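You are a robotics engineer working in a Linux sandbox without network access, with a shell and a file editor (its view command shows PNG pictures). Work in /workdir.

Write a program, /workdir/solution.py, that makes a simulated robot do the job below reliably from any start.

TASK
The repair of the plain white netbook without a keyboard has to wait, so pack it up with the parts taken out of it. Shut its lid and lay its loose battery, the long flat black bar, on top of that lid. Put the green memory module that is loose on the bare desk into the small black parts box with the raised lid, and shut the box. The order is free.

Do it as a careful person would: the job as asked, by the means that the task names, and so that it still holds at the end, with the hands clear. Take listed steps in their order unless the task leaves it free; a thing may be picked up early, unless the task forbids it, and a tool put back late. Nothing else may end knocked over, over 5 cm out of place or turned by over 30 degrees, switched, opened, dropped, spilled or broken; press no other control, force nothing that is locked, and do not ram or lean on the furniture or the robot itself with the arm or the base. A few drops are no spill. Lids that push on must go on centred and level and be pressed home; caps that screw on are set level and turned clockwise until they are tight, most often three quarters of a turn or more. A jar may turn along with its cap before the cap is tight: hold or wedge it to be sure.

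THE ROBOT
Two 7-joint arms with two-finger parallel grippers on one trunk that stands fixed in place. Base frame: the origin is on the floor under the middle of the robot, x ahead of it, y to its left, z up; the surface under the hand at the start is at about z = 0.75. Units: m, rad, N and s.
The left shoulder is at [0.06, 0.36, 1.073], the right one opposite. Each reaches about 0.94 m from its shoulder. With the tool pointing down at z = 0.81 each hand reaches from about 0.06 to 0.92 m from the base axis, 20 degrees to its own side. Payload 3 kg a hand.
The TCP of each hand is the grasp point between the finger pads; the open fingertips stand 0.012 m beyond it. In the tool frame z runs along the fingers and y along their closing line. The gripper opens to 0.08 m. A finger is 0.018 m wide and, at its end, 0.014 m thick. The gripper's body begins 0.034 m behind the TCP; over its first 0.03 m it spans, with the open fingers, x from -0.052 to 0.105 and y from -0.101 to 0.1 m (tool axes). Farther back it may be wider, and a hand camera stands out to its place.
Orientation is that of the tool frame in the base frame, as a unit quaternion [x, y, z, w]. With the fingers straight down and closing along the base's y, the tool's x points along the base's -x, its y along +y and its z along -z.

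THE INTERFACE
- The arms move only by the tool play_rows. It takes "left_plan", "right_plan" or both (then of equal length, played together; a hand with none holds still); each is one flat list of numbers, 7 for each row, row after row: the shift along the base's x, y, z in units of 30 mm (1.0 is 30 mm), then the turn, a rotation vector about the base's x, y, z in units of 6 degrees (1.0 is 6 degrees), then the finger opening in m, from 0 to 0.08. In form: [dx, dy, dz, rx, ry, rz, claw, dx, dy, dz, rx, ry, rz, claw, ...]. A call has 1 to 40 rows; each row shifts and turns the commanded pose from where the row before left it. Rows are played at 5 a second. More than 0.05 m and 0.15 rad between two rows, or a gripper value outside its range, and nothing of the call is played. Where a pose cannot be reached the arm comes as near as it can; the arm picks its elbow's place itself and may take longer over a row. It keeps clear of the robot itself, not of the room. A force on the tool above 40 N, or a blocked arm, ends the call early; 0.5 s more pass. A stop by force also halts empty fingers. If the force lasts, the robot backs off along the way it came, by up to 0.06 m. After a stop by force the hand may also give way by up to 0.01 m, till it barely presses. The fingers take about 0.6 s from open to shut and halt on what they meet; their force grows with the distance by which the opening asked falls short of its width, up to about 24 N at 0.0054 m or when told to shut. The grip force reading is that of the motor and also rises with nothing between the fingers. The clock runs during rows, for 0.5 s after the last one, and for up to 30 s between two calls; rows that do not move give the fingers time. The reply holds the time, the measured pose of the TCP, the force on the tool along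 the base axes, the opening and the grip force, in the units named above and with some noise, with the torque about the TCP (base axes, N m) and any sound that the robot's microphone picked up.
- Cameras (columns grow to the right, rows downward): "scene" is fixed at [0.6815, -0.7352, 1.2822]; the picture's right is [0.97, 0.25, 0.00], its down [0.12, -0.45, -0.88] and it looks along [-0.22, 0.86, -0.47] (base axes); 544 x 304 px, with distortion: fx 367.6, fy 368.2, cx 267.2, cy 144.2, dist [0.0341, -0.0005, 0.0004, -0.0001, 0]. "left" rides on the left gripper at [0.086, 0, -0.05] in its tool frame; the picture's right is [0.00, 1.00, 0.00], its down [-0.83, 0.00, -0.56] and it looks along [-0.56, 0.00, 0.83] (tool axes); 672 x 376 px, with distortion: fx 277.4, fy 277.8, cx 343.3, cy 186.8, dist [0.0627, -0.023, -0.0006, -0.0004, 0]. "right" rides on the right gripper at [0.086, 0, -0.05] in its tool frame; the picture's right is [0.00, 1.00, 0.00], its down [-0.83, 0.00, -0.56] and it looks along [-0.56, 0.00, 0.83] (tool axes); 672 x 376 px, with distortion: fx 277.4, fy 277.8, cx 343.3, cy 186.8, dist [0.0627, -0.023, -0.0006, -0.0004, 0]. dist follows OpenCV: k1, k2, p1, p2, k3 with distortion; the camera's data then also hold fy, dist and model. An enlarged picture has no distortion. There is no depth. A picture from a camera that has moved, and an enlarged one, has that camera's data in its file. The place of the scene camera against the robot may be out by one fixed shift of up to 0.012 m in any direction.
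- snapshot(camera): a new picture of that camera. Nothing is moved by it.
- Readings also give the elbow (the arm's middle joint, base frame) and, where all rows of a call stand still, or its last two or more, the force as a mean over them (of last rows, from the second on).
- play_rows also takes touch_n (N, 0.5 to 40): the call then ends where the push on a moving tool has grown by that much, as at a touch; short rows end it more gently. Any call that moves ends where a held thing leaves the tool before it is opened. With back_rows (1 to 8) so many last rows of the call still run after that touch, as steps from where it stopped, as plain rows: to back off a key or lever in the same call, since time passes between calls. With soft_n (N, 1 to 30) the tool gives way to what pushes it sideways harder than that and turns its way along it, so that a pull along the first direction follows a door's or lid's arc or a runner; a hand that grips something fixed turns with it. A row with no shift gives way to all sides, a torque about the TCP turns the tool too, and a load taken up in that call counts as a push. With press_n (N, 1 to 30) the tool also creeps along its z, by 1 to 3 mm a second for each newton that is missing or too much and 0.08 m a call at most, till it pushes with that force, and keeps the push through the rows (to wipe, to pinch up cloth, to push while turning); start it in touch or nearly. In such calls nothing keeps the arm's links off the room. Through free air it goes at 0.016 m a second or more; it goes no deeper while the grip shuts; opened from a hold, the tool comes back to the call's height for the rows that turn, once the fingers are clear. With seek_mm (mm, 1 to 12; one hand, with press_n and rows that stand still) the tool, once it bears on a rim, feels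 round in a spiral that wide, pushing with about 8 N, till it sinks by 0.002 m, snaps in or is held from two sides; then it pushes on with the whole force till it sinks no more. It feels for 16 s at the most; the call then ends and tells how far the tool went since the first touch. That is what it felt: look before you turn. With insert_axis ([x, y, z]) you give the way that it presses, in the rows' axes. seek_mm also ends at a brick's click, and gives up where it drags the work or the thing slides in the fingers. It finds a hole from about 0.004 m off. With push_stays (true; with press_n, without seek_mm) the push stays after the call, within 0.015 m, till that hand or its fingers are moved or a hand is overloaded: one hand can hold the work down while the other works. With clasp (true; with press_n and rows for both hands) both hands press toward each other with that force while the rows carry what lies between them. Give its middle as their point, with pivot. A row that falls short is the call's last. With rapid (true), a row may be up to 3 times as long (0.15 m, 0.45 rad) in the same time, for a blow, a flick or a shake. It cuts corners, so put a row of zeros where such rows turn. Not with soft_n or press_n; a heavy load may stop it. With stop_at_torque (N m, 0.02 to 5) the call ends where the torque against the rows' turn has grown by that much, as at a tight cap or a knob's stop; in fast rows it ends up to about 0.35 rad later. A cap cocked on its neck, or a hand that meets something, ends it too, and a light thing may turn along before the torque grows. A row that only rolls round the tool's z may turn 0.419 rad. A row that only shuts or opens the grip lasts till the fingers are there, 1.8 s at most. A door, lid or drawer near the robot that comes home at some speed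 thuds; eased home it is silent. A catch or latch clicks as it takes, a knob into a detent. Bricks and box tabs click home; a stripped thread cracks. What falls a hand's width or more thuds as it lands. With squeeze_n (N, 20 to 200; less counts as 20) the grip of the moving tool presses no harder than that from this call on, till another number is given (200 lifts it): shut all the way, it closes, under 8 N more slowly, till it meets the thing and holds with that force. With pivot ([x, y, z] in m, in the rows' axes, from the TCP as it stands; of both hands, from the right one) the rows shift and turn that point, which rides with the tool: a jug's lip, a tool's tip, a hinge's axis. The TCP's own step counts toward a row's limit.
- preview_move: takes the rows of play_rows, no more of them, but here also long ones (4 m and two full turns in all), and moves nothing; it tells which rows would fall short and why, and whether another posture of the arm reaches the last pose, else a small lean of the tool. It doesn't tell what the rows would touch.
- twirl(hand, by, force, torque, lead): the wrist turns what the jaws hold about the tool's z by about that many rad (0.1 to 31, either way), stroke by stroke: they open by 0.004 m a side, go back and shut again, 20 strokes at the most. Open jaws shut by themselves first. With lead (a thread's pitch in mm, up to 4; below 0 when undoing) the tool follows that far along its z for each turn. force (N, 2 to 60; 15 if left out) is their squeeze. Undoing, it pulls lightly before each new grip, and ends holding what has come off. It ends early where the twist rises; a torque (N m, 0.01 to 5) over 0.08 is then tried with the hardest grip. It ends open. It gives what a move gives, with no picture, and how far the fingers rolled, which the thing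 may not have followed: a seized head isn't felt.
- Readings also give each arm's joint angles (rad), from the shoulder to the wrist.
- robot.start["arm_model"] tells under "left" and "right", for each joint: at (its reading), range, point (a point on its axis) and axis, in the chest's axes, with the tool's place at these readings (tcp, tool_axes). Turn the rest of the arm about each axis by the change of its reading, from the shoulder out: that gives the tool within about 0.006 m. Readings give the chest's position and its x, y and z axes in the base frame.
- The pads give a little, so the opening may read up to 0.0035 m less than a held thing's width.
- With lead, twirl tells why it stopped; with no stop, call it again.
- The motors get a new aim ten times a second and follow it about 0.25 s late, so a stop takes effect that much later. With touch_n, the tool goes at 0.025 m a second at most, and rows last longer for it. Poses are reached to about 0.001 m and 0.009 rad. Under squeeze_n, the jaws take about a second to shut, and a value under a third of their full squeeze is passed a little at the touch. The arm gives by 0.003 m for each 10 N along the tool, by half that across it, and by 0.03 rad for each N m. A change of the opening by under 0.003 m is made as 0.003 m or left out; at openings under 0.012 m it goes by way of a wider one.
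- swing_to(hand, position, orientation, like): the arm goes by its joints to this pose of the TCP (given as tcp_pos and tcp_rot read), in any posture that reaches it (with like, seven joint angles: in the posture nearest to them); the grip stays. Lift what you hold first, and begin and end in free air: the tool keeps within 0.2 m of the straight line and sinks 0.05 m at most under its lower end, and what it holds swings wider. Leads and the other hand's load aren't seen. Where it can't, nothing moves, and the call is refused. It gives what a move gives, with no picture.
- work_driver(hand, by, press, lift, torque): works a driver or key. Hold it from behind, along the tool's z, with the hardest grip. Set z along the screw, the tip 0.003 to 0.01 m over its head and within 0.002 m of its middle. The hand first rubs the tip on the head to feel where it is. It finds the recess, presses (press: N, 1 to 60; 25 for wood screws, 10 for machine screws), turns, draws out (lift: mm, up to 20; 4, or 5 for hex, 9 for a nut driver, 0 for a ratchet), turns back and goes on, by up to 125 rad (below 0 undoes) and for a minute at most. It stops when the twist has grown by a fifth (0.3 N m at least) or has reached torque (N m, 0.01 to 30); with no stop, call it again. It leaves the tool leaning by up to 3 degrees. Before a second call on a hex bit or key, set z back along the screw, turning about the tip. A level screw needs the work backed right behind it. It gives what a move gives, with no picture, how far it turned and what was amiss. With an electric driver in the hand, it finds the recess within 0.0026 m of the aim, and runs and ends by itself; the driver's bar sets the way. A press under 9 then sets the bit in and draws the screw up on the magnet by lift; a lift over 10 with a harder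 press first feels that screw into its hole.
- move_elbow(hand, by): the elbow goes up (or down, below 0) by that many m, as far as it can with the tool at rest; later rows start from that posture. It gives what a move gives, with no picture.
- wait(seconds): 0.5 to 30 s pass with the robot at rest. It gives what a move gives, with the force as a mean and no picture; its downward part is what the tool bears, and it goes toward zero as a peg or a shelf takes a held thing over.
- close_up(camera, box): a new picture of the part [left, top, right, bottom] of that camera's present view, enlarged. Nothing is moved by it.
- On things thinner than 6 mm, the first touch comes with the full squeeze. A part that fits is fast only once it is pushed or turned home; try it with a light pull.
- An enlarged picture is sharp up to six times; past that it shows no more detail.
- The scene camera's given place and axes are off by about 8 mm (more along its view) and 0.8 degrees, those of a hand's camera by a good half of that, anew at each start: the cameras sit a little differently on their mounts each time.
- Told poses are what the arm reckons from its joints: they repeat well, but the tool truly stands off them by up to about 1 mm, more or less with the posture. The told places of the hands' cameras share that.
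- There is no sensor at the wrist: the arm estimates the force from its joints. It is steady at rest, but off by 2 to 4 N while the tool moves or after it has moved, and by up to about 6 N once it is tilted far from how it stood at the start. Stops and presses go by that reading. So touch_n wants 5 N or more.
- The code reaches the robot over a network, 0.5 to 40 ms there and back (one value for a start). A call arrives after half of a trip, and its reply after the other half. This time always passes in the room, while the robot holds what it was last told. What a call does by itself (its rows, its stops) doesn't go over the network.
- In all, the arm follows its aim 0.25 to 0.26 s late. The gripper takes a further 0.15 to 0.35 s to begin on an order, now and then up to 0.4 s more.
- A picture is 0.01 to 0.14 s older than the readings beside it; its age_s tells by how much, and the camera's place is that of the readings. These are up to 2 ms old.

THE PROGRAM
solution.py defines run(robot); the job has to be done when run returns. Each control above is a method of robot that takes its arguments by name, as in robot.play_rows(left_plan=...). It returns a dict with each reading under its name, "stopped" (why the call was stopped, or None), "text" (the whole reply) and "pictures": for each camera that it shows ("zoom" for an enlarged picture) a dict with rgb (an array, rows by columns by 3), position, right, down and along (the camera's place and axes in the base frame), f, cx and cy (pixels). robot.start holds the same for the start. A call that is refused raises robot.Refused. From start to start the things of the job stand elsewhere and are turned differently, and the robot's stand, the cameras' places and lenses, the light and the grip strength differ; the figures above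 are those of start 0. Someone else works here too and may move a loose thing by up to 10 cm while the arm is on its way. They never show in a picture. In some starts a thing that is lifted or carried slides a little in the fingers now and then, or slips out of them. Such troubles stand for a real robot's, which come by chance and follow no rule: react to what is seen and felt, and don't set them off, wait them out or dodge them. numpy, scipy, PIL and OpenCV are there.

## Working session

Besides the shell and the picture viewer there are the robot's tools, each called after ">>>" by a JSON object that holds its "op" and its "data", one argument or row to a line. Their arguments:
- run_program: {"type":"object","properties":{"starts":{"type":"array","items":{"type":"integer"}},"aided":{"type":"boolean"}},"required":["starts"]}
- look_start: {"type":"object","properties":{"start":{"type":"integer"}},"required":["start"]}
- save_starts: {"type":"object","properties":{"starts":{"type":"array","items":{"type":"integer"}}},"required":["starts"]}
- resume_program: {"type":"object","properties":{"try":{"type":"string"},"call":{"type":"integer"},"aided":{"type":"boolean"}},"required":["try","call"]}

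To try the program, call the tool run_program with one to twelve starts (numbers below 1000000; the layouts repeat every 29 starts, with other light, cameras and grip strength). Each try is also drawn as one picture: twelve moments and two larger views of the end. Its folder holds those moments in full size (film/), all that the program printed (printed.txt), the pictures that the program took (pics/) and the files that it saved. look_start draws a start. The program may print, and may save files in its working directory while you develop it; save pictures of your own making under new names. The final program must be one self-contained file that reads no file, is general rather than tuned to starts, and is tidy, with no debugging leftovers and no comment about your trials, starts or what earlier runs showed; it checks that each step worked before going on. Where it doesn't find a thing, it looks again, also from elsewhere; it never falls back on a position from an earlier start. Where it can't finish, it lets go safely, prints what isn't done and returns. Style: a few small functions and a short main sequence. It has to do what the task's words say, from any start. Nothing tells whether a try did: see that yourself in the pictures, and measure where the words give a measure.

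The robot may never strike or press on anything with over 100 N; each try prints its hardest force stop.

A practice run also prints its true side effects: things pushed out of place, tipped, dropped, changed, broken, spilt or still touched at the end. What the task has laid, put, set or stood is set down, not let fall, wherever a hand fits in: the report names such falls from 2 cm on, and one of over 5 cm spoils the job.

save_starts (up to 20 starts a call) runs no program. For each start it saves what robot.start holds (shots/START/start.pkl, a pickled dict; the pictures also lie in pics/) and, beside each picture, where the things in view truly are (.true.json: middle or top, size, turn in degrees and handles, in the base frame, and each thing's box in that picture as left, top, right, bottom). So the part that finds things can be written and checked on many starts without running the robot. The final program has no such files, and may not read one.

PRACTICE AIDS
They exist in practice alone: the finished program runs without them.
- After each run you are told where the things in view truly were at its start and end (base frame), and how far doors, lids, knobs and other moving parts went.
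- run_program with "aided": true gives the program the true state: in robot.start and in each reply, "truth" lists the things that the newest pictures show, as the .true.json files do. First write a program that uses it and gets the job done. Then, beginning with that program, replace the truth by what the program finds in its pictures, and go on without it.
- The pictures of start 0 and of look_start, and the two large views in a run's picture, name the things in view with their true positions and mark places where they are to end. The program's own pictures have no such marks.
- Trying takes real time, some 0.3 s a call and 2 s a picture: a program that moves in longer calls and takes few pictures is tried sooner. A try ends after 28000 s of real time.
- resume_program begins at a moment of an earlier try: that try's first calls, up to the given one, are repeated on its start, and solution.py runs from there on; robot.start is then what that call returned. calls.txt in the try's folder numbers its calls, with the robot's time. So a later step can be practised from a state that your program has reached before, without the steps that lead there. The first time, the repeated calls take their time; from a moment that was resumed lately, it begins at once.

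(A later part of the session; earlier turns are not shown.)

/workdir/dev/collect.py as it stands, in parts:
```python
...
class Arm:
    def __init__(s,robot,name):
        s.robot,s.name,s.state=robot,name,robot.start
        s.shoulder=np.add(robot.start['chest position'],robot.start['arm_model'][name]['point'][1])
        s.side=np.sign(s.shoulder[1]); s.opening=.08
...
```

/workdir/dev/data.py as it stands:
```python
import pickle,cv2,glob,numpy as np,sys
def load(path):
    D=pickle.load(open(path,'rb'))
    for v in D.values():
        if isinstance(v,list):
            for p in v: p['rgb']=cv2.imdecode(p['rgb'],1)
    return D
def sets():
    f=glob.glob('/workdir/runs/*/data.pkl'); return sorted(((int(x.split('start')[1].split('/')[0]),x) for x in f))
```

View /workdir/view/a.png

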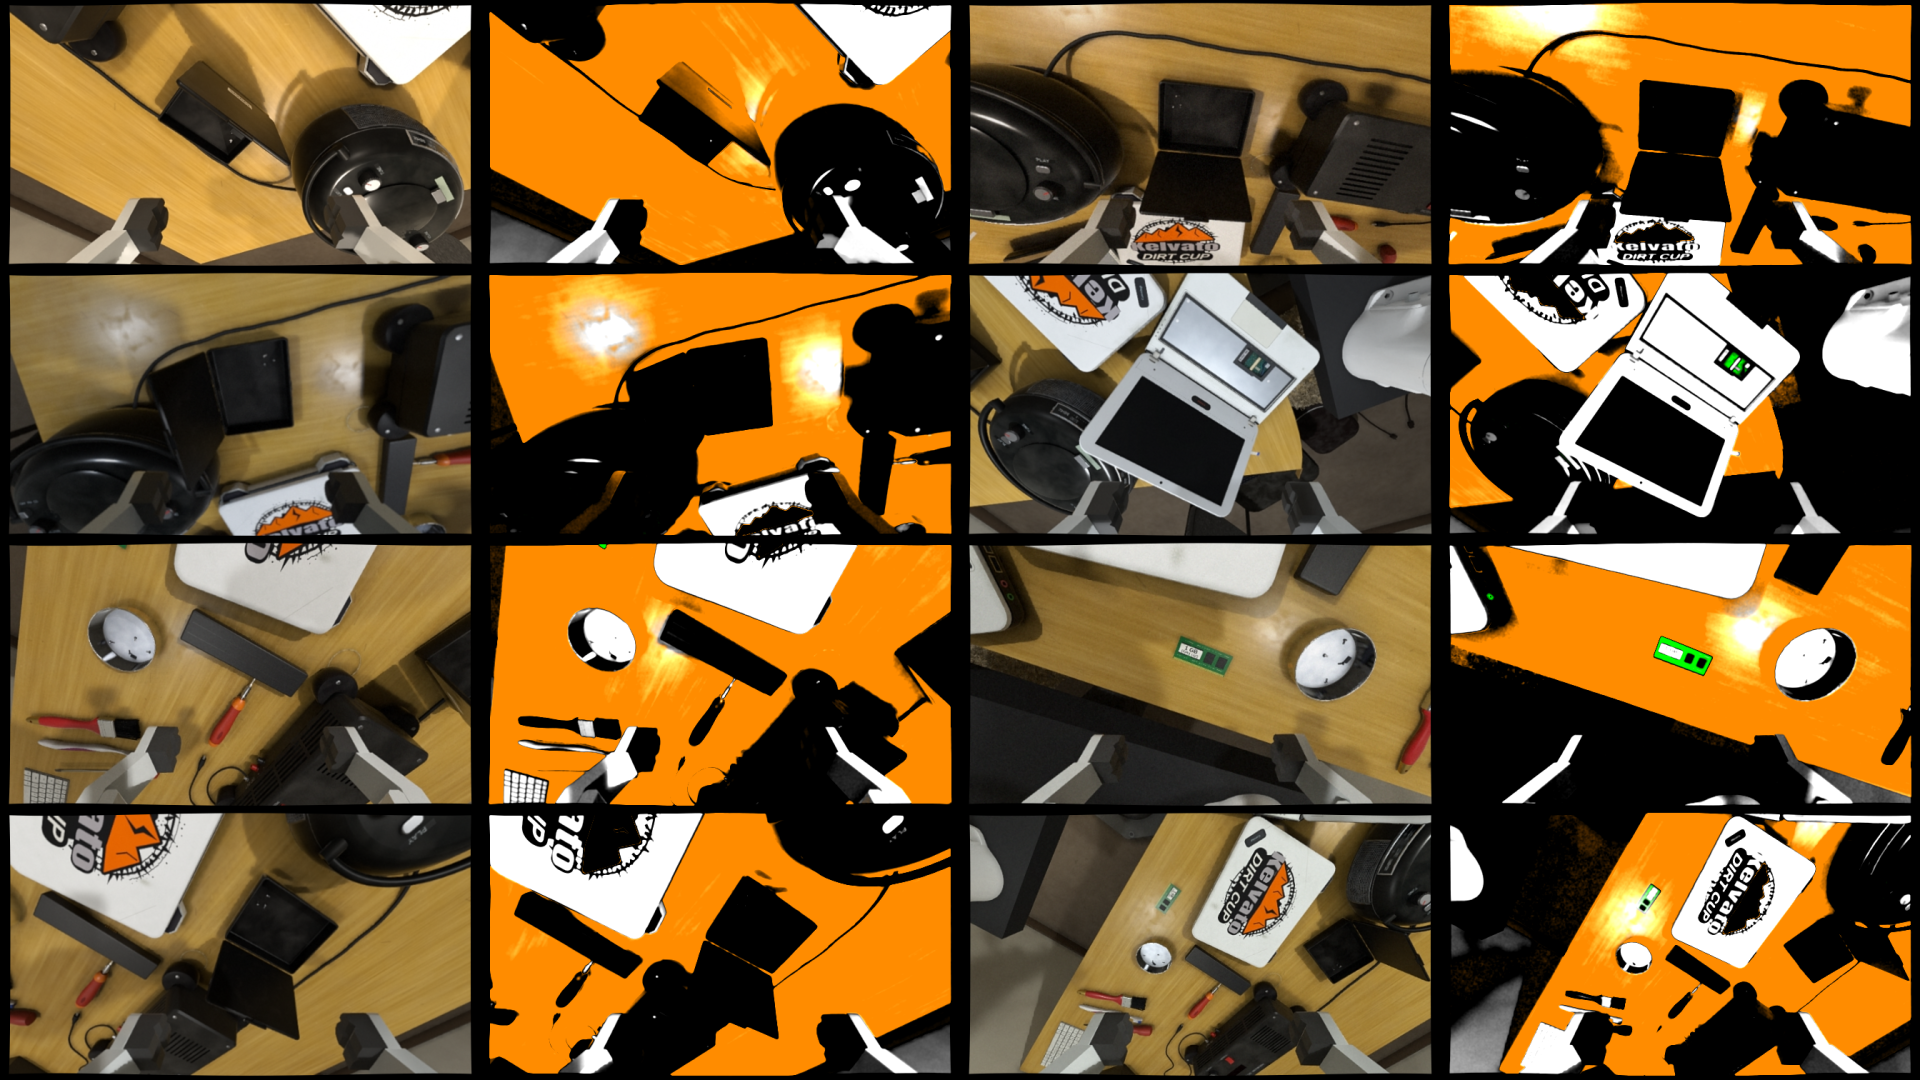

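```bash
cd /workdir/dev; cat > vis.py <<'E'
from functools import cache
from itertools import product
from typing import NamedTuple

import cv2
import numpy as np
from scipy.optimize import least_squares
from scipy.spatial.transform import Rotation

DESK = 0.75
UP = np.array([0.0, 0.0, 1.0])
CORNERS = np.array(list(product((-0.5, 0.5), repeat=3)))


class Kind(NamedTuple):
    name: str
    colour: str
    blocks: tuple
    rim: float
    hinge: tuple = (0, 0, 0)
    angles: tuple = (0,)
    heights: tuple = (0,)

NETBOOK = Kind("netbook", "dark", (((0, -0.012, 0.029), (0.222, 0.125, 0.001), True),), 0.008, (0, 0.0857, 0.032), (1.0, 1.3, 1.6, 1.8, 2.0, 2.2, 2.4))
BOX = Kind("box", "dark", (((0, 0, 0.015), (0.136, 0.11, 0.03), False), ((0, 0, 0.033), (0.136, 0.11, 0.004), True)), 0.012, (0, 0.055, 0.031), (1.7,))
BATTERY = Kind("battery", "dark", (((0, 0, 0.009), (0.188, 0.046, 0.018), False),), 0.01)
MODULE = Kind("module", "green", (((0, 0, 0.001), (0.068, 0.03, 0.002), False),), 0.004)


def ramp(value, zero, one):
    return np.clip((value - zero) / (one - zero), 0, 1)

def wrap(a): return (a+np.pi)%(2*np.pi)-np.pi

def frame(pose):
    lean = Rotation.from_rotvec([pose[5], -pose[4], 0])
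    return (lean * Rotation.from_rotvec(pose[3] * UP)).as_matrix()


def placed(kind, pose, points, on_lid):
    if on_lid:
        c, s = np.cos(pose[6]), np.sin(pose[6])
        points = (points - kind.hinge) @ [[1, 0, 0], [0, c, -s], [0, s, c]] + kind.hinge
    return points @ frame(pose).T + pose[:3]


def corners(kind, pose):
    return np.array([placed(kind, pose, CORNERS * size + mid, on_lid) for mid, size, on_lid in kind.blocks])


def colour_maps(rgb):
    image = cv2.GaussianBlur(rgb.astype(np.float32), (0, 0), 0.8)
    yellow = image[..., :2].min(axis=2) - image[..., 2]
    desk = np.median(image[yellow >= 0.7 * np.percentile(yellow, 98)], axis=0)
    r, g, b = np.moveaxis(image / desk * np.float32([0.72, 0.54, 0.25]) + 0.01, 2, 0)
    wood = ramp(b / g, 0.8, 0.65) * ramp(g / r, 0.5, 0.6) * ramp(g / r, 1, 0.9) * ramp(r, 0.18, 0.28)
    white = ramp(b, 0.3, 0.55)
    green = ramp(r / g, 0.95, 0.65) * ramp(b / g, 1.1, 0.9) * ramp(g, 0.06, 0.12)
    return {"wood": wood, "white": white, "green": green, "dark": np.clip(1 - wood - white - green, 0, 1)}


class View:
    def __init__(self, picture, mount):
        self.mount = mount
        self.eye = np.array(picture["position"])
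        self.axes = np.array([picture["right"], picture["down"], picture["along"]]).T
        self.focal = np.array([picture["f"], picture["fy"]])
        self.centre = np.array([picture["cx"], picture["cy"]])
        lens = np.c_[np.diag([*self.focal, 0])[:, :2], [*self.centre, 1]]
        flat = lambda image: cv2.undistort(image, lens, np.array(picture["dist"], float))
        self.rgb = flat(picture['rgb'])
        seen = np.ones(picture["rgb"].shape[:2], np.float32)
        seen[268:, 60:250] = 0; seen[268:, 425:620] = 0
        self.seen = cv2.erode(flat(seen), np.ones((5, 5)))
        self.maps = {name: flat(m) * self.seen for name, m in colour_maps(picture["rgb"]).items()}

    def project(self, points, shift=0):
        mount = self.mount + shift
        local = ((points - self.eye) @ self.axes - mount[:3]) @ Rotation.from_rotvec(mount[3:]).as_matrix()
        return local[..., :2] / np.maximum(local[..., 2:], 0.01) * self.focal + self.centre

    def read(self, colour, pixels):
        pixels = pixels.astype(np.float32)
        return [cv2.remap(m, pixels, None, cv2.INTER_LINEAR) for m in (self.maps[colour], self.seen)]


def probes(kind, pose):
    t = np.linspace(-0.4, 0.4, 5)
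    ring = np.array([(a, b, 0) for s in (-0.5, 0.5) for u in t for a, b in ((u, s), (s, u))])
    return [np.vstack([placed(kind, pose, ring * np.add(size, grow) + mid, on_lid) for mid, size, on_lid in kind.blocks])
            for grow in (-2 * kind.rim, 2 * kind.rim)]


def guesses(views, kind, centre, radius, count=5):
    cell, pad = kind.rim / 2 + 0.001, 0.26
    ticks = np.arange(-radius - pad, radius + pad, cell)
    first, n = int(pad / cell), int(2 * radius / cell)
    grid = np.stack(np.meshgrid(centre[0] + ticks, centre[1] + ticks, [0.0], indexing="ij"), -1)[:, :, 0]

    @cache
    def layer(level):
        colour, seen = np.sum([v.read(kind.colour, v.project(grid + UP * level * cell)) for v in views], axis=0)
        return (colour + 0.05) / (seen + 0.1)

    def total(points):
        return sum(layer(k)[first + i:first + i + n, first + j:first + j + n] for i, j, k in np.rint(points / cell).astype(int))

    found = []
    for height, angle, yaw in product(kind.heights, kind.angles, np.radians(range(0, 360, 6))):
        pose = np.array([0, 0, DESK + height, yaw, 0, 0, angle])
        inside, outside = probes(kind, pose)
        score = (total(inside) - total(outside)) / len(inside)
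        pose[:2] = grid[first:, first:][np.unravel_index(score.argmax(), score.shape)][:2]
        found.append((score.max(), pose))
    best = []
    for score, pose in sorted(found, key=lambda f: -f[0]):
        if all(np.linalg.norm(pose[:2] - p[:2]) > 0.03 or abs(wrap(pose[3] - p[3])) > 0.5 for _,p in best):
            best.append((score,pose))
    return best[:count]


def edges(view, colour, block, reach):
    pixels = view.project(block)
    hull = cv2.convexHull(np.float32(pixels), returnPoints=False)[:, 0]
    mixes, normals = [], []
    for a, b in zip(hull, np.roll(hull, -1)):
        side = pixels[b] - pixels[a]
        length = np.linalg.norm(side) + 1e-9
        for t in np.linspace(0.1, 0.9, min(int(length / 7), 20)):
            mixes.append(np.eye(8)[a] * (1 - t) + np.eye(8)[b] * t)
            normals.append([side[1] / length, -side[0] / length])
    mixes, normals = np.reshape(mixes, (-1, 8)), np.reshape(normals, (-1, 2))
    if not len(mixes): return mixes, normals, normals, np.zeros(0)
    steps = np.arange(-reach - 2, reach + 2.1, 0.5)
    line = view.project(mixes @ block)[:, None] + steps[:, None] * normals[:, None]
    value, seen = view.read(colour, line)
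    drop = (value[:, :-8] + value[:, 2:-6] - value[:, 6:-2] - value[:, 8:]) / 2
    best = (drop * (1 - 0.3 * (steps[4:-4] / reach) ** 2)).argmax(axis=1)
    rows = np.flatnonzero(seen.min(axis=1) > 0.9)
    return mixes[rows], normals[rows], line[rows, best[rows] + 4], drop[rows, best[rows]]


SPREAD = np.array([0.05, 0.05, 0.002, 0.5, 0.015, 0.015, 0.3])
MOUNT_SPREAD = np.array([0.003] * 3 + [0.005] * 3)

def fit(views, kind, guess):
    mounts = list({id(v.mount): v.mount for v in views}.values())
    slot = [[v.mount is m for m in mounts].index(True) for v in views]
    spread = np.concatenate([SPREAD] + [MOUNT_SPREAD] * len(mounts))
    x = np.zeros(len(spread))

    def unpack(x):
        return corners(kind, guess + (x * spread)[:7]), (x * spread)[7:].reshape(-1, 6)

    def misses(x):
        blocks, shifts = unpack(x)
        out = np.concatenate([((v.project(mix @ blocks[b], shifts[s]) - goal) * normal).sum(axis=1) * (drop > 0.35)
               for v, s, b, (mix, normal, goal, drop) in matches])
        return np.r_[2 * x, np.sign(out) * np.sqrt(np.log1p((out / soft) ** 2)) * soft]

    for reach in (14, 9, 5, 3, 2):
        blocks, shifts = unpack(x)
        matches = []
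        for v, s in zip(views, slot):
            keep = v.mount; v.mount = keep + shifts[s]
            matches += [(v, s, b, edges(v, kind.colour, block, reach)) for b, block in enumerate(blocks)]
            v.mount = keep
        soft = reach / 3
        x = least_squares(misses, x, max_nfev=8).x
    drops = np.concatenate([m[3][3] for m in matches])
    return (drops > 0.35).sum() / (len(drops) + 10), guess + (x * spread)[:7], unpack(x)[1]
E
cat > t3.py <<'E'
from data import *; from vis import *; import time
np.set_printoptions(precision=1,suppress=True,linewidth=200)
def true(T,kind):
    n={'netbook':'plain netbook','box':'parts box','battery':'netbook battery','module':'memory module'}[kind.name]
    t=T[n]; return np.array([*t['centre'][:2],t['centre'][2]-t['size'][2]/2,np.radians(t['yaw']),0,0,np.radians(T.get(n+' lid',{}).get('now',0))])
def err(p,t,kind):
    e=p-t; e[3]=wrap(e[3]) if kind.hinge[1] else wrap(2*e[3])/2
    return np.r_[e[:3]*1000,np.degrees(e[3:])]
if __name__=='__main__':
  for kind,tag in ((NETBOOK,'net'),(BOX,'box'),(BATTERY,'bat'),(MODULE,'mod')):
    if len(sys.argv)>1 and tag not in sys.argv[1]: continue
    for n,f in sets():
        D=load(f); M={h:np.zeros(6) for h in('left','right')}; t=true(D['truth'],kind); out=f'{tag} {n:3d} '
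        for tg,c,r in(('over',(.6,0),.5),(tag,t[:2]+.03,.16)):
            V=[View(p,M[p['hand']]) for p in D[tg]]; t0=time.time()
            G=guesses(V,kind,c,r); t1=time.time()
            F=[fit(V,kind,g) for s,g in G]; i=int(np.argmax([x[0] for x in F])); ok=[abs(err(x[1],t,kind)[[0,1,3]]).max()<12 for x in F]
            out+=f"| #{i} g{G[i][0]:.2f} s{F[i][0]:.2f} bad{max([x[0] for x,o in zip(F,ok) if not o]+[0]):.2f} {err(F[i][1],t,kind)} {t1-t0:.1f}+{time.time()-t1:.1f}s "
        print(out)
E
python3 t3.py box,bat
```

```text
box   8 | #0 g0.45 s0.61 bad0.36 [ 3.2  4.6 -3.5 -0.8 -0.2  0.1  3.5] 0.3+1.4s | #0 g0.49 s0.60 bad0.25 [ 1.7  1.  -4.4 -0.   0.3 -0.5  1.8] 0.1+1.7s 
box  15 | #0 g0.43 s0.52 bad0.25 [ 2.6  2.3 -0.4  0.7 -0.9 -0.3  2.1] 0.3+1.4s | #3 g0.33 s0.70 bad0.48 [-0.9 -0.5 -1.4 -0.2 -0.4  0.4  0.7] 0.1+1.6s 
box 101 | #1 g0.44 s0.58 bad0.36 [ 0.9 -0.6  1.1  0.3 -0.6 -0.1 -3.3] 0.2+1.3s | #0 g0.43 s0.56 bad0.26 [-0.7  1.3  1.  -0.3 -0.3  0.4  1.2] 0.1+1.5s 
box 102 | #0 g0.50 s0.51 bad0.37 [ 1.  -2.2 -1.9 -0.6 -0.7 -0.4  1.4] 0.2+1.4s | #0 g0.56 s0.63 bad0.41 [-2.2 -0.7 -2.2 -1.  -0.4  0.2  0. ] 0.1+1.5s 
box 103 | #1 g0.39 s0.62 bad0.53 [ 2.3  2.  -0.7  0.3 -0.7 -0.2 -1.6] 0.2+1.3s | #0 g0.52 s0.60 bad0.45 [ 0.6  1.3 -2.  -0.5  0.   0.  -0.2] 0.1+1.5s 
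box 104 | #0 g0.50 s0.57 bad0.35 [-0.4 -2.3  0.8  0.7 -0.  -0.2 -2. ] 0.3+1.4s | #0 g0.40 s0.53 bad0.24 [-0.9 -0.5  0.6  0.2 -0.4 -0.5 -0. ] 0.1+1.6s 
box 105 | #3 g0.41 s0.52 bad0.37 [ 3.7 -5.2 -1.9  0.1 -0.1  0.1 -0.1] 0.3+1.4s | #0 g0.53 s0.57 bad0.41 [ 1.6 -1.5 -3.  -0.1  0.9  0.   1. ] 0.1+1.6s 
box 106 | #0 g0.50 s0.69 bad0.33 [ 0.7 -0.7 -3.2  0.   0.1  0.2 -0.2] 0.2+1.4s | #1 g0.32 s0.71 bad0.46 [ 1.5  1.  -3.   0.6  2.   1.2  0.6] 0.1+1.7s 
box 107 | #0 g0.46 s0.69 bad0.51 [ 1.3  2.1 -0.1  0.3 -0.2  0.1 -1. ] 0.3+1.4s | #2 g0.37 s0.64 bad0.40 [ 1.8  0.2 -1.4  0.3  0.1 -0.1  0.2] 0.1+1.7s 
box 108 | #1 g0.41 s0.55 bad0.38 [ 5.2  3.9 -0.2  1.9 -0.6  0.  -0.1] 0.3+1.3s | #0 g0.48 s0.55 bad0.40 [0.6 1.3 0.7 0.8 0.3 0.2 0.5] 0.1+1.6s 
box 109 | #4 g0.36 s0.67 bad0.48 [ 3.1 -1.9 -0.2 -0.2 -0.7  0.1 -0.5] 0.2+1.4s | #0 g0.55 s0.65 bad0.46 [ 0.6 -0.8 -0.9  0.   0.2 -0.4 -0. ] 0.1+1.6s 
box 110 | #0 g0.42 s0.51 bad0.24 [ 0.4  0.6 -3.5  0.2 -0.2  0.  -1. ] 0.2+1.4s | #0 g0.50 s0.65 bad0.45 [-1.4 -0.7 -3.5  0.6 -0.3  0.3  0.2] 0.1+1.7s 
box 111 | #2 g0.44 s0.69 bad0.39 [ 1.   1.6 -2.2 -0.4 -0.1 -0.2 -1.7] 0.2+1.4s | #0 g0.55 s0.59 bad0.42 [-0.9  0.8 -3.  -0.6  0.4 -0.1 -0.5] 0.1+1.6s 
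box 112 | #4 g0.35 s0.60 bad0.52 [ 1.4 -2.8  0.7 -1.7 -0.5  0.1 -2.1] 0.2+1.4s | #0 g0.58 s0.69 bad0.51 [-0.9 -1.2 -1.4 -0.1 -0.3 -0.3  1.3] 0.1+1.6s 
bat   8 | #0 g0.80 s0.94 bad0.31 [-0.7  0.4 -1.2 -0.1  0.1  0.3  0. ] 0.1+0.8s | #0 g0.92 s0.94 bad0.37 [-0.5 -0.4 -3.   0.1 -0.1  0.   0. ] 0.0+0.4s 
bat  15 | #0 g0.76 s0.95 bad0.49 [-0.6 -2.  -1.   0.1  0.2  0.2  0. ] 0.0+0.7s | #0 g0.80 s0.94 bad0.38 [-0.6 -0.8  0.3  0.4  0.1  0.1 -0. ] 0.0+0.4s 
bat 101 | #0 g0.87 s0.93 bad0.60 [-0.6 -1.3 -0.5 -0.5  0.1  0.2  0. ] 0.0+0.7s | #0 g0.81 s0.94 bad0.38 [-0.3  0.7  0.8 -0.3  0.1 -0.  -0. ] 0.0+0.4s 
bat 102 | #0 g0.95 s0.93 bad0.35 [-3.9 -0.7 -1.1 -1.2  0.1  0.3  0. ] 0.1+0.7s | #0 g0.91 s0.94 bad0.42 [-1.6  0.  -1.6 -0.9 -0.   0.1 -0. ] 0.0+0.4s 
bat 103 | #0 g0.89 s0.95 bad0.50 [-1.8 -0.4 -1.4 -0.7  0.1  0.2 -0. ] 0.0+0.8s | #0 g0.93 s0.94 bad0.42 [ 0.1  0.4 -0.9 -0.6  0.2  0.   0. ] 0.0+0.4s 
bat 104 | #0 g0.85 s0.92 bad0.52 [-0.1  0.3 -0.1 -0.3 -0.1  0.1 -0. ] 0.0+0.8s | #0 g0.92 s0.92 bad0.40 [ 1.   1.  -0.1 -0.   0.1 -0.   0. ] 0.0+0.4s 
bat 105 | #0 g0.92 s0.91 bad0.39 [-1.7 -1.5 -0.2 -0.8 -0.   0.2  0. ] 0.0+0.8s | #0 g0.95 s0.94 bad0.40 [ 0.1 -1.8 -3.4 -0.7  0.   0.1 -0. ] 0.0+0.4s 
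bat 106 | #0 g0.78 s0.93 bad0.21 [-0.8 -0.   0.  -0.3  0.1  0.2 -0. ] 0.0+0.7s | #0 g0.82 s0.94 bad0.39 [-0.3 -0.7 -2.7 -0.2 -0.1  0.  -0. ] 0.0+0.4s 
bat 107 | #0 g0.90 s0.95 bad0.38 [ 2.1  0.7 -2.5 -0.3  0.   0.1  0. ] 0.0+0.8s | #0 g0.87 s0.94 bad0.36 [1.1 1.2 0.2 0.  0.4 0.  0. ] 0.0+0.4s 
bat 108 | #0 g0.76 s0.93 bad0.46 [ 2.  -1.5  0.5 -0.3 -0.2  0.3 -0. ] 0.0+0.8s | #0 g0.81 s0.94 bad0.35 [-0.2  0.8 -0.4  0.4  0.   0.   0. ] 0.0+0.4s 
bat 109 | #0 g0.92 s0.94 bad0.38 [ 0.6 -2.4 -1.  -0.8 -0.1  0.3  0. ] 0.0+0.7s | #0 g0.92 s0.94 bad0.41 [-0.4 -0.7 -1.8 -0.1 -0.   0.1  0. ] 0.0+0.4s 
bat 110 | #0 g0.72 s0.93 bad0.51 [ 0.4 -2.7 -2.1 -0.2 -0.   0.2  0. ] 0.0+0.7s | #0 g0.88 s0.94 bad0.40 [-0.7 -1.6 -2.1 -0.2  0.   0.   0. ] 0.0+0.4s 
bat 111 | #0 g0.91 s0.94 bad0.53 [-3.  -2.  -2.1 -0.6 -0.   0.3 -0. ] 0.0+0.7s | #0 g0.94 s0.94 bad0.39 [-2.2 -1.3 -1.9 -0.5  0.1  0.1  0. ] 0.0+0.4s 
bat 112 | #0 g0.88 s0.94 bad0.54 [-2.2 -2.5 -1.4 -0.3  0.3  0.3  0. ] 0.0+0.7s | #0 g0.83 s0.94 bad0.33 [-2.  -0.2 -0.3  0.   0.4 -0.  -0. ] 0.0+0.4s 
```

```bash
cd /workdir; ls; ls dev runs; cat dev/collect.py
```

```text
dev
pics
runs
shots
solution.py
start0
view
dev:
base0.py
collect.py
data.py
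mont.py
mounts.pkl
t1.py
t2.py
t3.py
tab.py
vis.py

runs:
003_start1
004_start0
005_start0
006_start0
007_start15
007_start8
008_start101
008_start102
008_start103
008_start104
008_start105
008_start106
008_start107
008_start108
008_start109
008_start110
008_start111
008_start112
import pickle, time
import numpy as np, cv2
from scipy.spatial.transform import Rotation
UP=np.array([0,0,1.])
def heading(a): return np.array([np.cos(a),np.sin(a),0.])
def wrap(a): return (a+np.pi)%(2*np.pi)-np.pi
def axes(pose):
    return (Rotation.from_rotvec([pose[5],-pose[4],0])*Rotation.from_rotvec(UP*pose[3])).as_matrix()*[-1,1,-1]
class Arm:
    def __init__(s,robot,name):
        s.robot,s.name,s.state=robot,name,robot.start
        s.shoulder=np.add(robot.start['chest position'],robot.start['arm_model'][name]['point'][1])
        s.side=np.sign(s.shoulder[1]); s.opening=.08
    def bearing(s,p): return np.arctan2(p[1]-s.shoulder[1],p[0]-s.shoulder[0])
    def mid(s,p): return s.bearing(p)-s.side*np.pi/4
    def unwrap(s,pose):
        pose=np.array(pose,float); m=s.mid(pose); pose[3]=m+wrap(pose[3]-m); return pose
    def pose(s):
        R=Rotation.from_quat(s.state[s.name+'_tcp_rot']).as_matrix(); z=R[:,2]
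        lean=z[:2]/np.sinc(np.arccos(min(1,-z[2]))/np.pi)
        y=Rotation.from_rotvec([lean[1],-lean[0],0]).inv().apply(-R[:,0])
        return s.unwrap([*s.state[s.name+'_tcp_pos'],np.arctan2(y[1],y[0]),*lean])
    def spare(s,pose):
        z=axes(pose)[:,2]; v=pose[:3]-.207*z-s.shoulder
        return .719-np.hypot(v@z,np.linalg.norm(np.cross(v,z))-.088)
    def move(s,*goals,step=.04,**kw):
        path=[s.pose()]
        for g in goals:
            g=s.unwrap(g); d=g-path[-1]
            n=int(max(np.linalg.norm(d[:3])/step,(abs(d[3])+np.linalg.norm(d[4:]))/.14))+1
            path+=list(np.linspace(path[-1],g,n+1)[1:])
        path.append(path[-1])
        rows=[[*((b-a)[:3]/.03),*Rotation.from_matrix(axes(b)@axes(a).T).as_rotvec(degrees=True)/6,s.opening] for a,b in zip(path,path[1:])]
        for i in range(0,len(rows),40):
            s.state=s.robot.play_rows(**{s.name+'_plan':np.ravel(rows[i:i+40]).tolist()},**kw)
            if s.state['stopped']: break
        e=s.pose()-path[-1]
        if s.state["stopped"] or abs(e).max()>.02: print(s.name,np.round(e,3),s.state["stopped"])
    def look(s,target,turn,height,lean=.35):
        yaw=s.mid(target)+turn; d=heading(yaw)
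        aim=np.array([*target[:2],.75]); eye=aim+UP*height-d*height*np.tan(lean)
        while True:
            pose=np.array([0,0,0,yaw,*(d[:2]*(np.arctan2((aim-eye)@d,height)-.5))])
            pose[:3]=eye-axes(pose)@[.086,0,-.05]
            if s.spare(pose)>.015: break
            eye-=.005*heading(s.bearing(eye))
        s.move(pose)
        r=s.robot.snapshot(camera=s.name); p=r['pictures'][s.name]
        p['hand']=s.name; p['tcp']=s.state[s.name+'_tcp_pos']; p['quat']=s.state[s.name+'_tcp_rot']; p['truth']=r.get('truth')
        return p
    def park(s): s.move([.38,s.side*.52,1.1,0,0,0])
def run(robot):
    t0=time.time()
    L,R=Arm(robot,'left'),Arm(robot,'right'); D={}
    T={t['name']:t for t in robot.start['truth']}
    def ring(tag,a,c,h,lean=.35):
        for turn in (2.1,0,-2.1):
            p=a.look(c,turn*a.side,h,lean); D.setdefault(tag,[]).append(p)
            for t in p['truth']: T[t['name']]=t
    R.park(); ring('over',L,[.55,.15],.45); ring('net',L,T['plain netbook lid']['pivot'],.38); ring('box',L,T['parts box']['centre'],.3,.42); L.park()
    ring('over',R,[.55,-.15],.45); ring('box',R,T['parts box']['centre'],.3,.42)
    ring('bat',R,T['netbook battery']['centre'],.27); ring('mod',R,T['memory module']['centre'],.22)
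    D['truth']=T
    for v in D.values():
        if isinstance(v,list):
            for p in v: p['rgb']=cv2.imencode('.png',p['rgb'])[1]
    pickle.dump(D,open('data.pkl','wb')); print('real',time.time()-t0)
```

```bash
cd /workdir; cat dev/vis.py; cat dev/data.py; cat dev/t3.py; cat dev/mont.py
```

```text
from functools import cache
from itertools import product
from typing import NamedTuple

import cv2
import numpy as np
from scipy.optimize import least_squares
from scipy.spatial.transform import Rotation

DESK = 0.75
UP = np.array([0.0, 0.0, 1.0])
CORNERS = np.array(list(product((-0.5, 0.5), repeat=3)))


class Kind(NamedTuple):
    name: str
    colour: str
    blocks: tuple
    rim: float
    hinge: tuple = (0, 0, 0)
    angles: tuple = (0,)
    heights: tuple = (0,)

NETBOOK = Kind("netbook", "dark", (((0, -0.012, 0.029), (0.222, 0.125, 0.001), True),), 0.008, (0, 0.0857, 0.032), (1.0, 1.3, 1.6, 1.8, 2.0, 2.2, 2.4))
BOX = Kind("box", "dark", (((0, 0, 0.015), (0.136, 0.11, 0.03), False), ((0, 0, 0.033), (0.136, 0.11, 0.004), True)), 0.012, (0, 0.055, 0.031), (1.7,))
BATTERY = Kind("battery", "dark", (((0, 0, 0.009), (0.188, 0.046, 0.018), False),), 0.01)
MODULE = Kind("module", "green", (((0, 0, 0.001), (0.068, 0.03, 0.002), False),), 0.004)


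def ramp(value, zero, one):
    return np.clip((value - zero) / (one - zero), 0, 1)

def wrap(a): return (a+np.pi)%(2*np.pi)-np.pi

def frame(pose):
    lean = Rotation.from_rotvec([pose[5], -pose[4], 0])
    return (lean * Rotation.from_rotvec(pose[3] * UP)).as_matrix()


def placed(kind, pose, points, on_lid):
    if on_lid:
        c, s = np.cos(pose[6]), np.sin(pose[6])
        points = (points - kind.hinge) @ [[1, 0, 0], [0, c, -s], [0, s, c]] + kind.hinge
    return points @ frame(pose).T + pose[:3]


def corners(kind, pose):
    return np.array([placed(kind, pose, CORNERS * size + mid, on_lid) for mid, size, on_lid in kind.blocks])


def colour_maps(rgb):
    image = cv2.GaussianBlur(rgb.astype(np.float32), (0, 0), 0.8)
    yellow = image[..., :2].min(axis=2) - image[..., 2]
    desk = np.median(image[yellow >= 0.7 * np.percentile(yellow, 98)], axis=0)
    r, g, b = np.moveaxis(image / desk * np.float32([0.72, 0.54, 0.25]) + 0.01, 2, 0)
    wood = ramp(b / g, 0.8, 0.65) * ramp(g / r, 0.5, 0.6) * ramp(g / r, 1, 0.9) * ramp(r, 0.18, 0.28)
    white = ramp(b, 0.3, 0.55)
    green = ramp(r / g, 0.95, 0.65) * ramp(b / g, 1.1, 0.9) * ramp(g, 0.06, 0.12)
    return {"wood": wood, "white": white, "green": green, "dark": np.clip(1 - wood - white - green, 0, 1)}


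class View:
    def __init__(self, picture, mount):
        self.mount = mount
        self.eye = np.array(picture["position"])
        self.axes = np.array([picture["right"], picture["down"], picture["along"]]).T
        self.focal = np.array([picture["f"], picture["fy"]])
        self.centre = np.array([picture["cx"], picture["cy"]])
        lens = np.c_[np.diag([*self.focal, 0])[:, :2], [*self.centre, 1]]
        flat = lambda image: cv2.undistort(image, lens, np.array(picture["dist"], float))
        self.rgb = flat(picture['rgb'])
        seen = np.ones(picture["rgb"].shape[:2], np.float32)
        seen[268:, 60:250] = 0; seen[268:, 425:620] = 0
        self.seen = cv2.erode(flat(seen), np.ones((5, 5)))
        self.maps = {name: flat(m) * self.seen for name, m in colour_maps(picture["rgb"]).items()}

    def project(self, points, shift=0):
        mount = self.mount + shift
        local = ((points - self.eye) @ self.axes - mount[:3]) @ Rotation.from_rotvec(mount[3:]).as_matrix()
        return local[..., :2] / np.maximum(local[..., 2:], 0.01) * self.focal + self.centre

    def read(self, colour, pixels):
        pixels = pixels.astype(np.float32)
        return [cv2.remap(m, pixels, None, cv2.INTER_LINEAR) for m in (self.maps[colour], self.seen)]


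def probes(kind, pose):
    t = np.linspace(-0.4, 0.4, 5)
    ring = np.array([(a, b, 0) for s in (-0.5, 0.5) for u in t for a, b in ((u, s), (s, u))])
    return [np.vstack([placed(kind, pose, ring * np.add(size, grow) + mid, on_lid) for mid, size, on_lid in kind.blocks])
            for grow in (-2 * kind.rim, 2 * kind.rim)]


def guesses(views, kind, centre, radius, count=5):
    cell, pad = kind.rim / 2 + 0.001, 0.26
    ticks = np.arange(-radius - pad, radius + pad, cell)
    first, n = int(pad / cell), int(2 * radius / cell)
    grid = np.stack(np.meshgrid(centre[0] + ticks, centre[1] + ticks, [0.0], indexing="ij"), -1)[:, :, 0]

    @cache
    def layer(level):
        colour, seen = np.sum([v.read(kind.colour, v.project(grid + UP * level * cell)) for v in views], axis=0)
        return (colour + 0.05) / (seen + 0.1)

    def total(points):
        return sum(layer(k)[first + i:first + i + n, first + j:first + j + n] for i, j, k in np.rint(points / cell).astype(int))

    found = []
    for height, angle, yaw in product(kind.heights, kind.angles, np.radians(range(0, 360, 6))):
        pose = np.array([0, 0, DESK + height, yaw, 0, 0, angle])
        inside, outside = probes(kind, pose)
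        score = (total(inside) - total(outside)) / len(inside)
        pose[:2] = grid[first:, first:][np.unravel_index(score.argmax(), score.shape)][:2]
        found.append((score.max(), pose))
    best = []
    for score, pose in sorted(found, key=lambda f: -f[0]):
        if all(np.linalg.norm(pose[:2] - p[:2]) > 0.03 or abs(wrap(pose[3] - p[3])) > 0.5 for _,p in best):
            best.append((score,pose))
    return best[:count]


def edges(view, colour, block, reach):
    pixels = view.project(block)
    hull = cv2.convexHull(np.float32(pixels), returnPoints=False)[:, 0]
    mixes, normals = [], []
    for a, b in zip(hull, np.roll(hull, -1)):
        side = pixels[b] - pixels[a]
        length = np.linalg.norm(side) + 1e-9
        for t in np.linspace(0.1, 0.9, min(int(length / 7), 20)):
            mixes.append(np.eye(8)[a] * (1 - t) + np.eye(8)[b] * t)
            normals.append([side[1] / length, -side[0] / length])
    mixes, normals = np.reshape(mixes, (-1, 8)), np.reshape(normals, (-1, 2))
    if not len(mixes): return mixes, normals, normals, np.zeros(0)
    steps = np.arange(-reach - 2, reach + 2.1, 0.5)
    line = view.project(mixes @ block)[:, None] + steps[:, None] * normals[:, None]
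    value, seen = view.read(colour, line)
    drop = (value[:, :-8] + value[:, 2:-6] - value[:, 6:-2] - value[:, 8:]) / 2
    best = (drop * (1 - 0.3 * (steps[4:-4] / reach) ** 2)).argmax(axis=1)
    rows = np.flatnonzero(seen.min(axis=1) > 0.9)
    return mixes[rows], normals[rows], line[rows, best[rows] + 4], drop[rows, best[rows]]


SPREAD = np.array([0.05, 0.05, 0.002, 0.5, 0.015, 0.015, 0.3])
MOUNT_SPREAD = np.array([0.003] * 3 + [0.005] * 3)

def fit(views, kind, guess):
    mounts = list({id(v.mount): v.mount for v in views}.values())
    slot = [[v.mount is m for m in mounts].index(True) for v in views]
    spread = np.concatenate([SPREAD] + [MOUNT_SPREAD] * len(mounts))
    x = np.zeros(len(spread))

    def unpack(x):
        return corners(kind, guess + (x * spread)[:7]), (x * spread)[7:].reshape(-1, 6)

    def misses(x):
        blocks, shifts = unpack(x)
        out = np.concatenate([((v.project(mix @ blocks[b], shifts[s]) - goal) * normal).sum(axis=1) * (drop > 0.35)
               for v, s, b, (mix, normal, goal, drop) in matches])
        return np.r_[2 * x, np.sign(out) * np.sqrt(np.log1p((out / soft) ** 2)) * soft]

    for reach in (14, 9, 5, 3, 2):
        blocks, shifts = unpack(x)
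        matches = []
        for v, s in zip(views, slot):
            keep = v.mount; v.mount = keep + shifts[s]
            matches += [(v, s, b, edges(v, kind.colour, block, reach)) for b, block in enumerate(blocks)]
            v.mount = keep
        soft = reach / 3
        x = least_squares(misses, x, max_nfev=8).x
    drops = np.concatenate([m[3][3] for m in matches])
    return (drops > 0.35).sum() / (len(drops) + 10), guess + (x * spread)[:7], unpack(x)[1]
import pickle,cv2,glob,numpy as np,sys
def load(path):
    D=pickle.load(open(path,'rb'))
    for v in D.values():
        if isinstance(v,list):
            for p in v: p['rgb']=cv2.imdecode(p['rgb'],1)
    return D
def sets():
    f=glob.glob('/workdir/runs/*/data.pkl'); return sorted(((int(x.split('start')[1].split('/')[0]),x) for x in f))
from data import *; from vis import *; import time
np.set_printoptions(precision=1,suppress=True,linewidth=200)
def true(T,kind):
    n={'netbook':'plain netbook','box':'parts box','battery':'netbook battery','module':'memory module'}[kind.name]
    t=T[n]; return np.array([*t['centre'][:2],t['centre'][2]-t['size'][2]/2,np.radians(t['yaw']),0,0,np.radians(T.get(n+' lid',{}).get('now',0))])
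def err(p,t,kind):
    e=p-t; e[3]=wrap(e[3]) if kind.hinge[1] else wrap(2*e[3])/2
    return np.r_[e[:3]*1000,np.degrees(e[3:])]
if __name__=='__main__':
  for kind,tag in ((NETBOOK,'net'),(BOX,'box'),(BATTERY,'bat'),(MODULE,'mod')):
    if len(sys.argv)>1 and tag not in sys.argv[1]: continue
    for n,f in sets():
        D=load(f); M={h:np.zeros(6) for h in('left','right')}; t=true(D['truth'],kind); out=f'{tag} {n:3d} '
        for tg,c,r in(('over',(.6,0),.5),(tag,t[:2]+.03,.16)):
            V=[View(p,M[p['hand']]) for p in D[tg]]; t0=time.time()
            G=guesses(V,kind,c,r); t1=time.time()
            F=[fit(V,kind,g) for s,g in G]; i=int(np.argmax([x[0] for x in F])); ok=[abs(err(x[1],t,kind)[[0,1,3]]).max()<12 for x in F]
            out+=f"| #{i} g{G[i][0]:.2f} s{F[i][0]:.2f} bad{max([x[0] for x,o in zip(F,ok) if not o]+[0]):.2f} {err(F[i][1],t,kind)} {t1-t0:.1f}+{time.time()-t1:.1f}s "
        print(out)
import sys,cv2,numpy as np,os
def mont(files,out,cols=2,w=672,h=380,gamma=1.0):
    ims=[]
    for f in files:
        im=cv2.imread(f) if isinstance(f,str) else f
        s=min(w/im.shape[1],h/im.shape[0]); im=cv2.resize(im,None,fx=s,fy=s,interpolation=cv2.INTER_AREA if s<1 else cv2.INTER_CUBIC)
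        if gamma!=1: im=(255*(im/255.)**gamma).astype(np.uint8)
        c=np.zeros((h,w,3),np.uint8); c[:im.shape[0],:im.shape[1]]=im[:h,:w]
        if isinstance(f,str): cv2.putText(c,os.path.basename(f)[:-4],(3,14),0,0.5,(0,255,255),1)
        ims.append(c)
    while len(ims)%cols: ims.append(np.zeros((h,w,3),np.uint8))
    cv2.imwrite(out,np.vstack([np.hstack(ims[i:i+cols]) for i in range(0,len(ims),cols)]))
if __name__=='__main__':
    mont(sys.argv[3:],sys.argv[1],int(sys.argv[2]),gamma=float(os.environ.get('G',1)),w=int(os.environ.get('W',672)),h=int(os.environ.get('H',380)))
```

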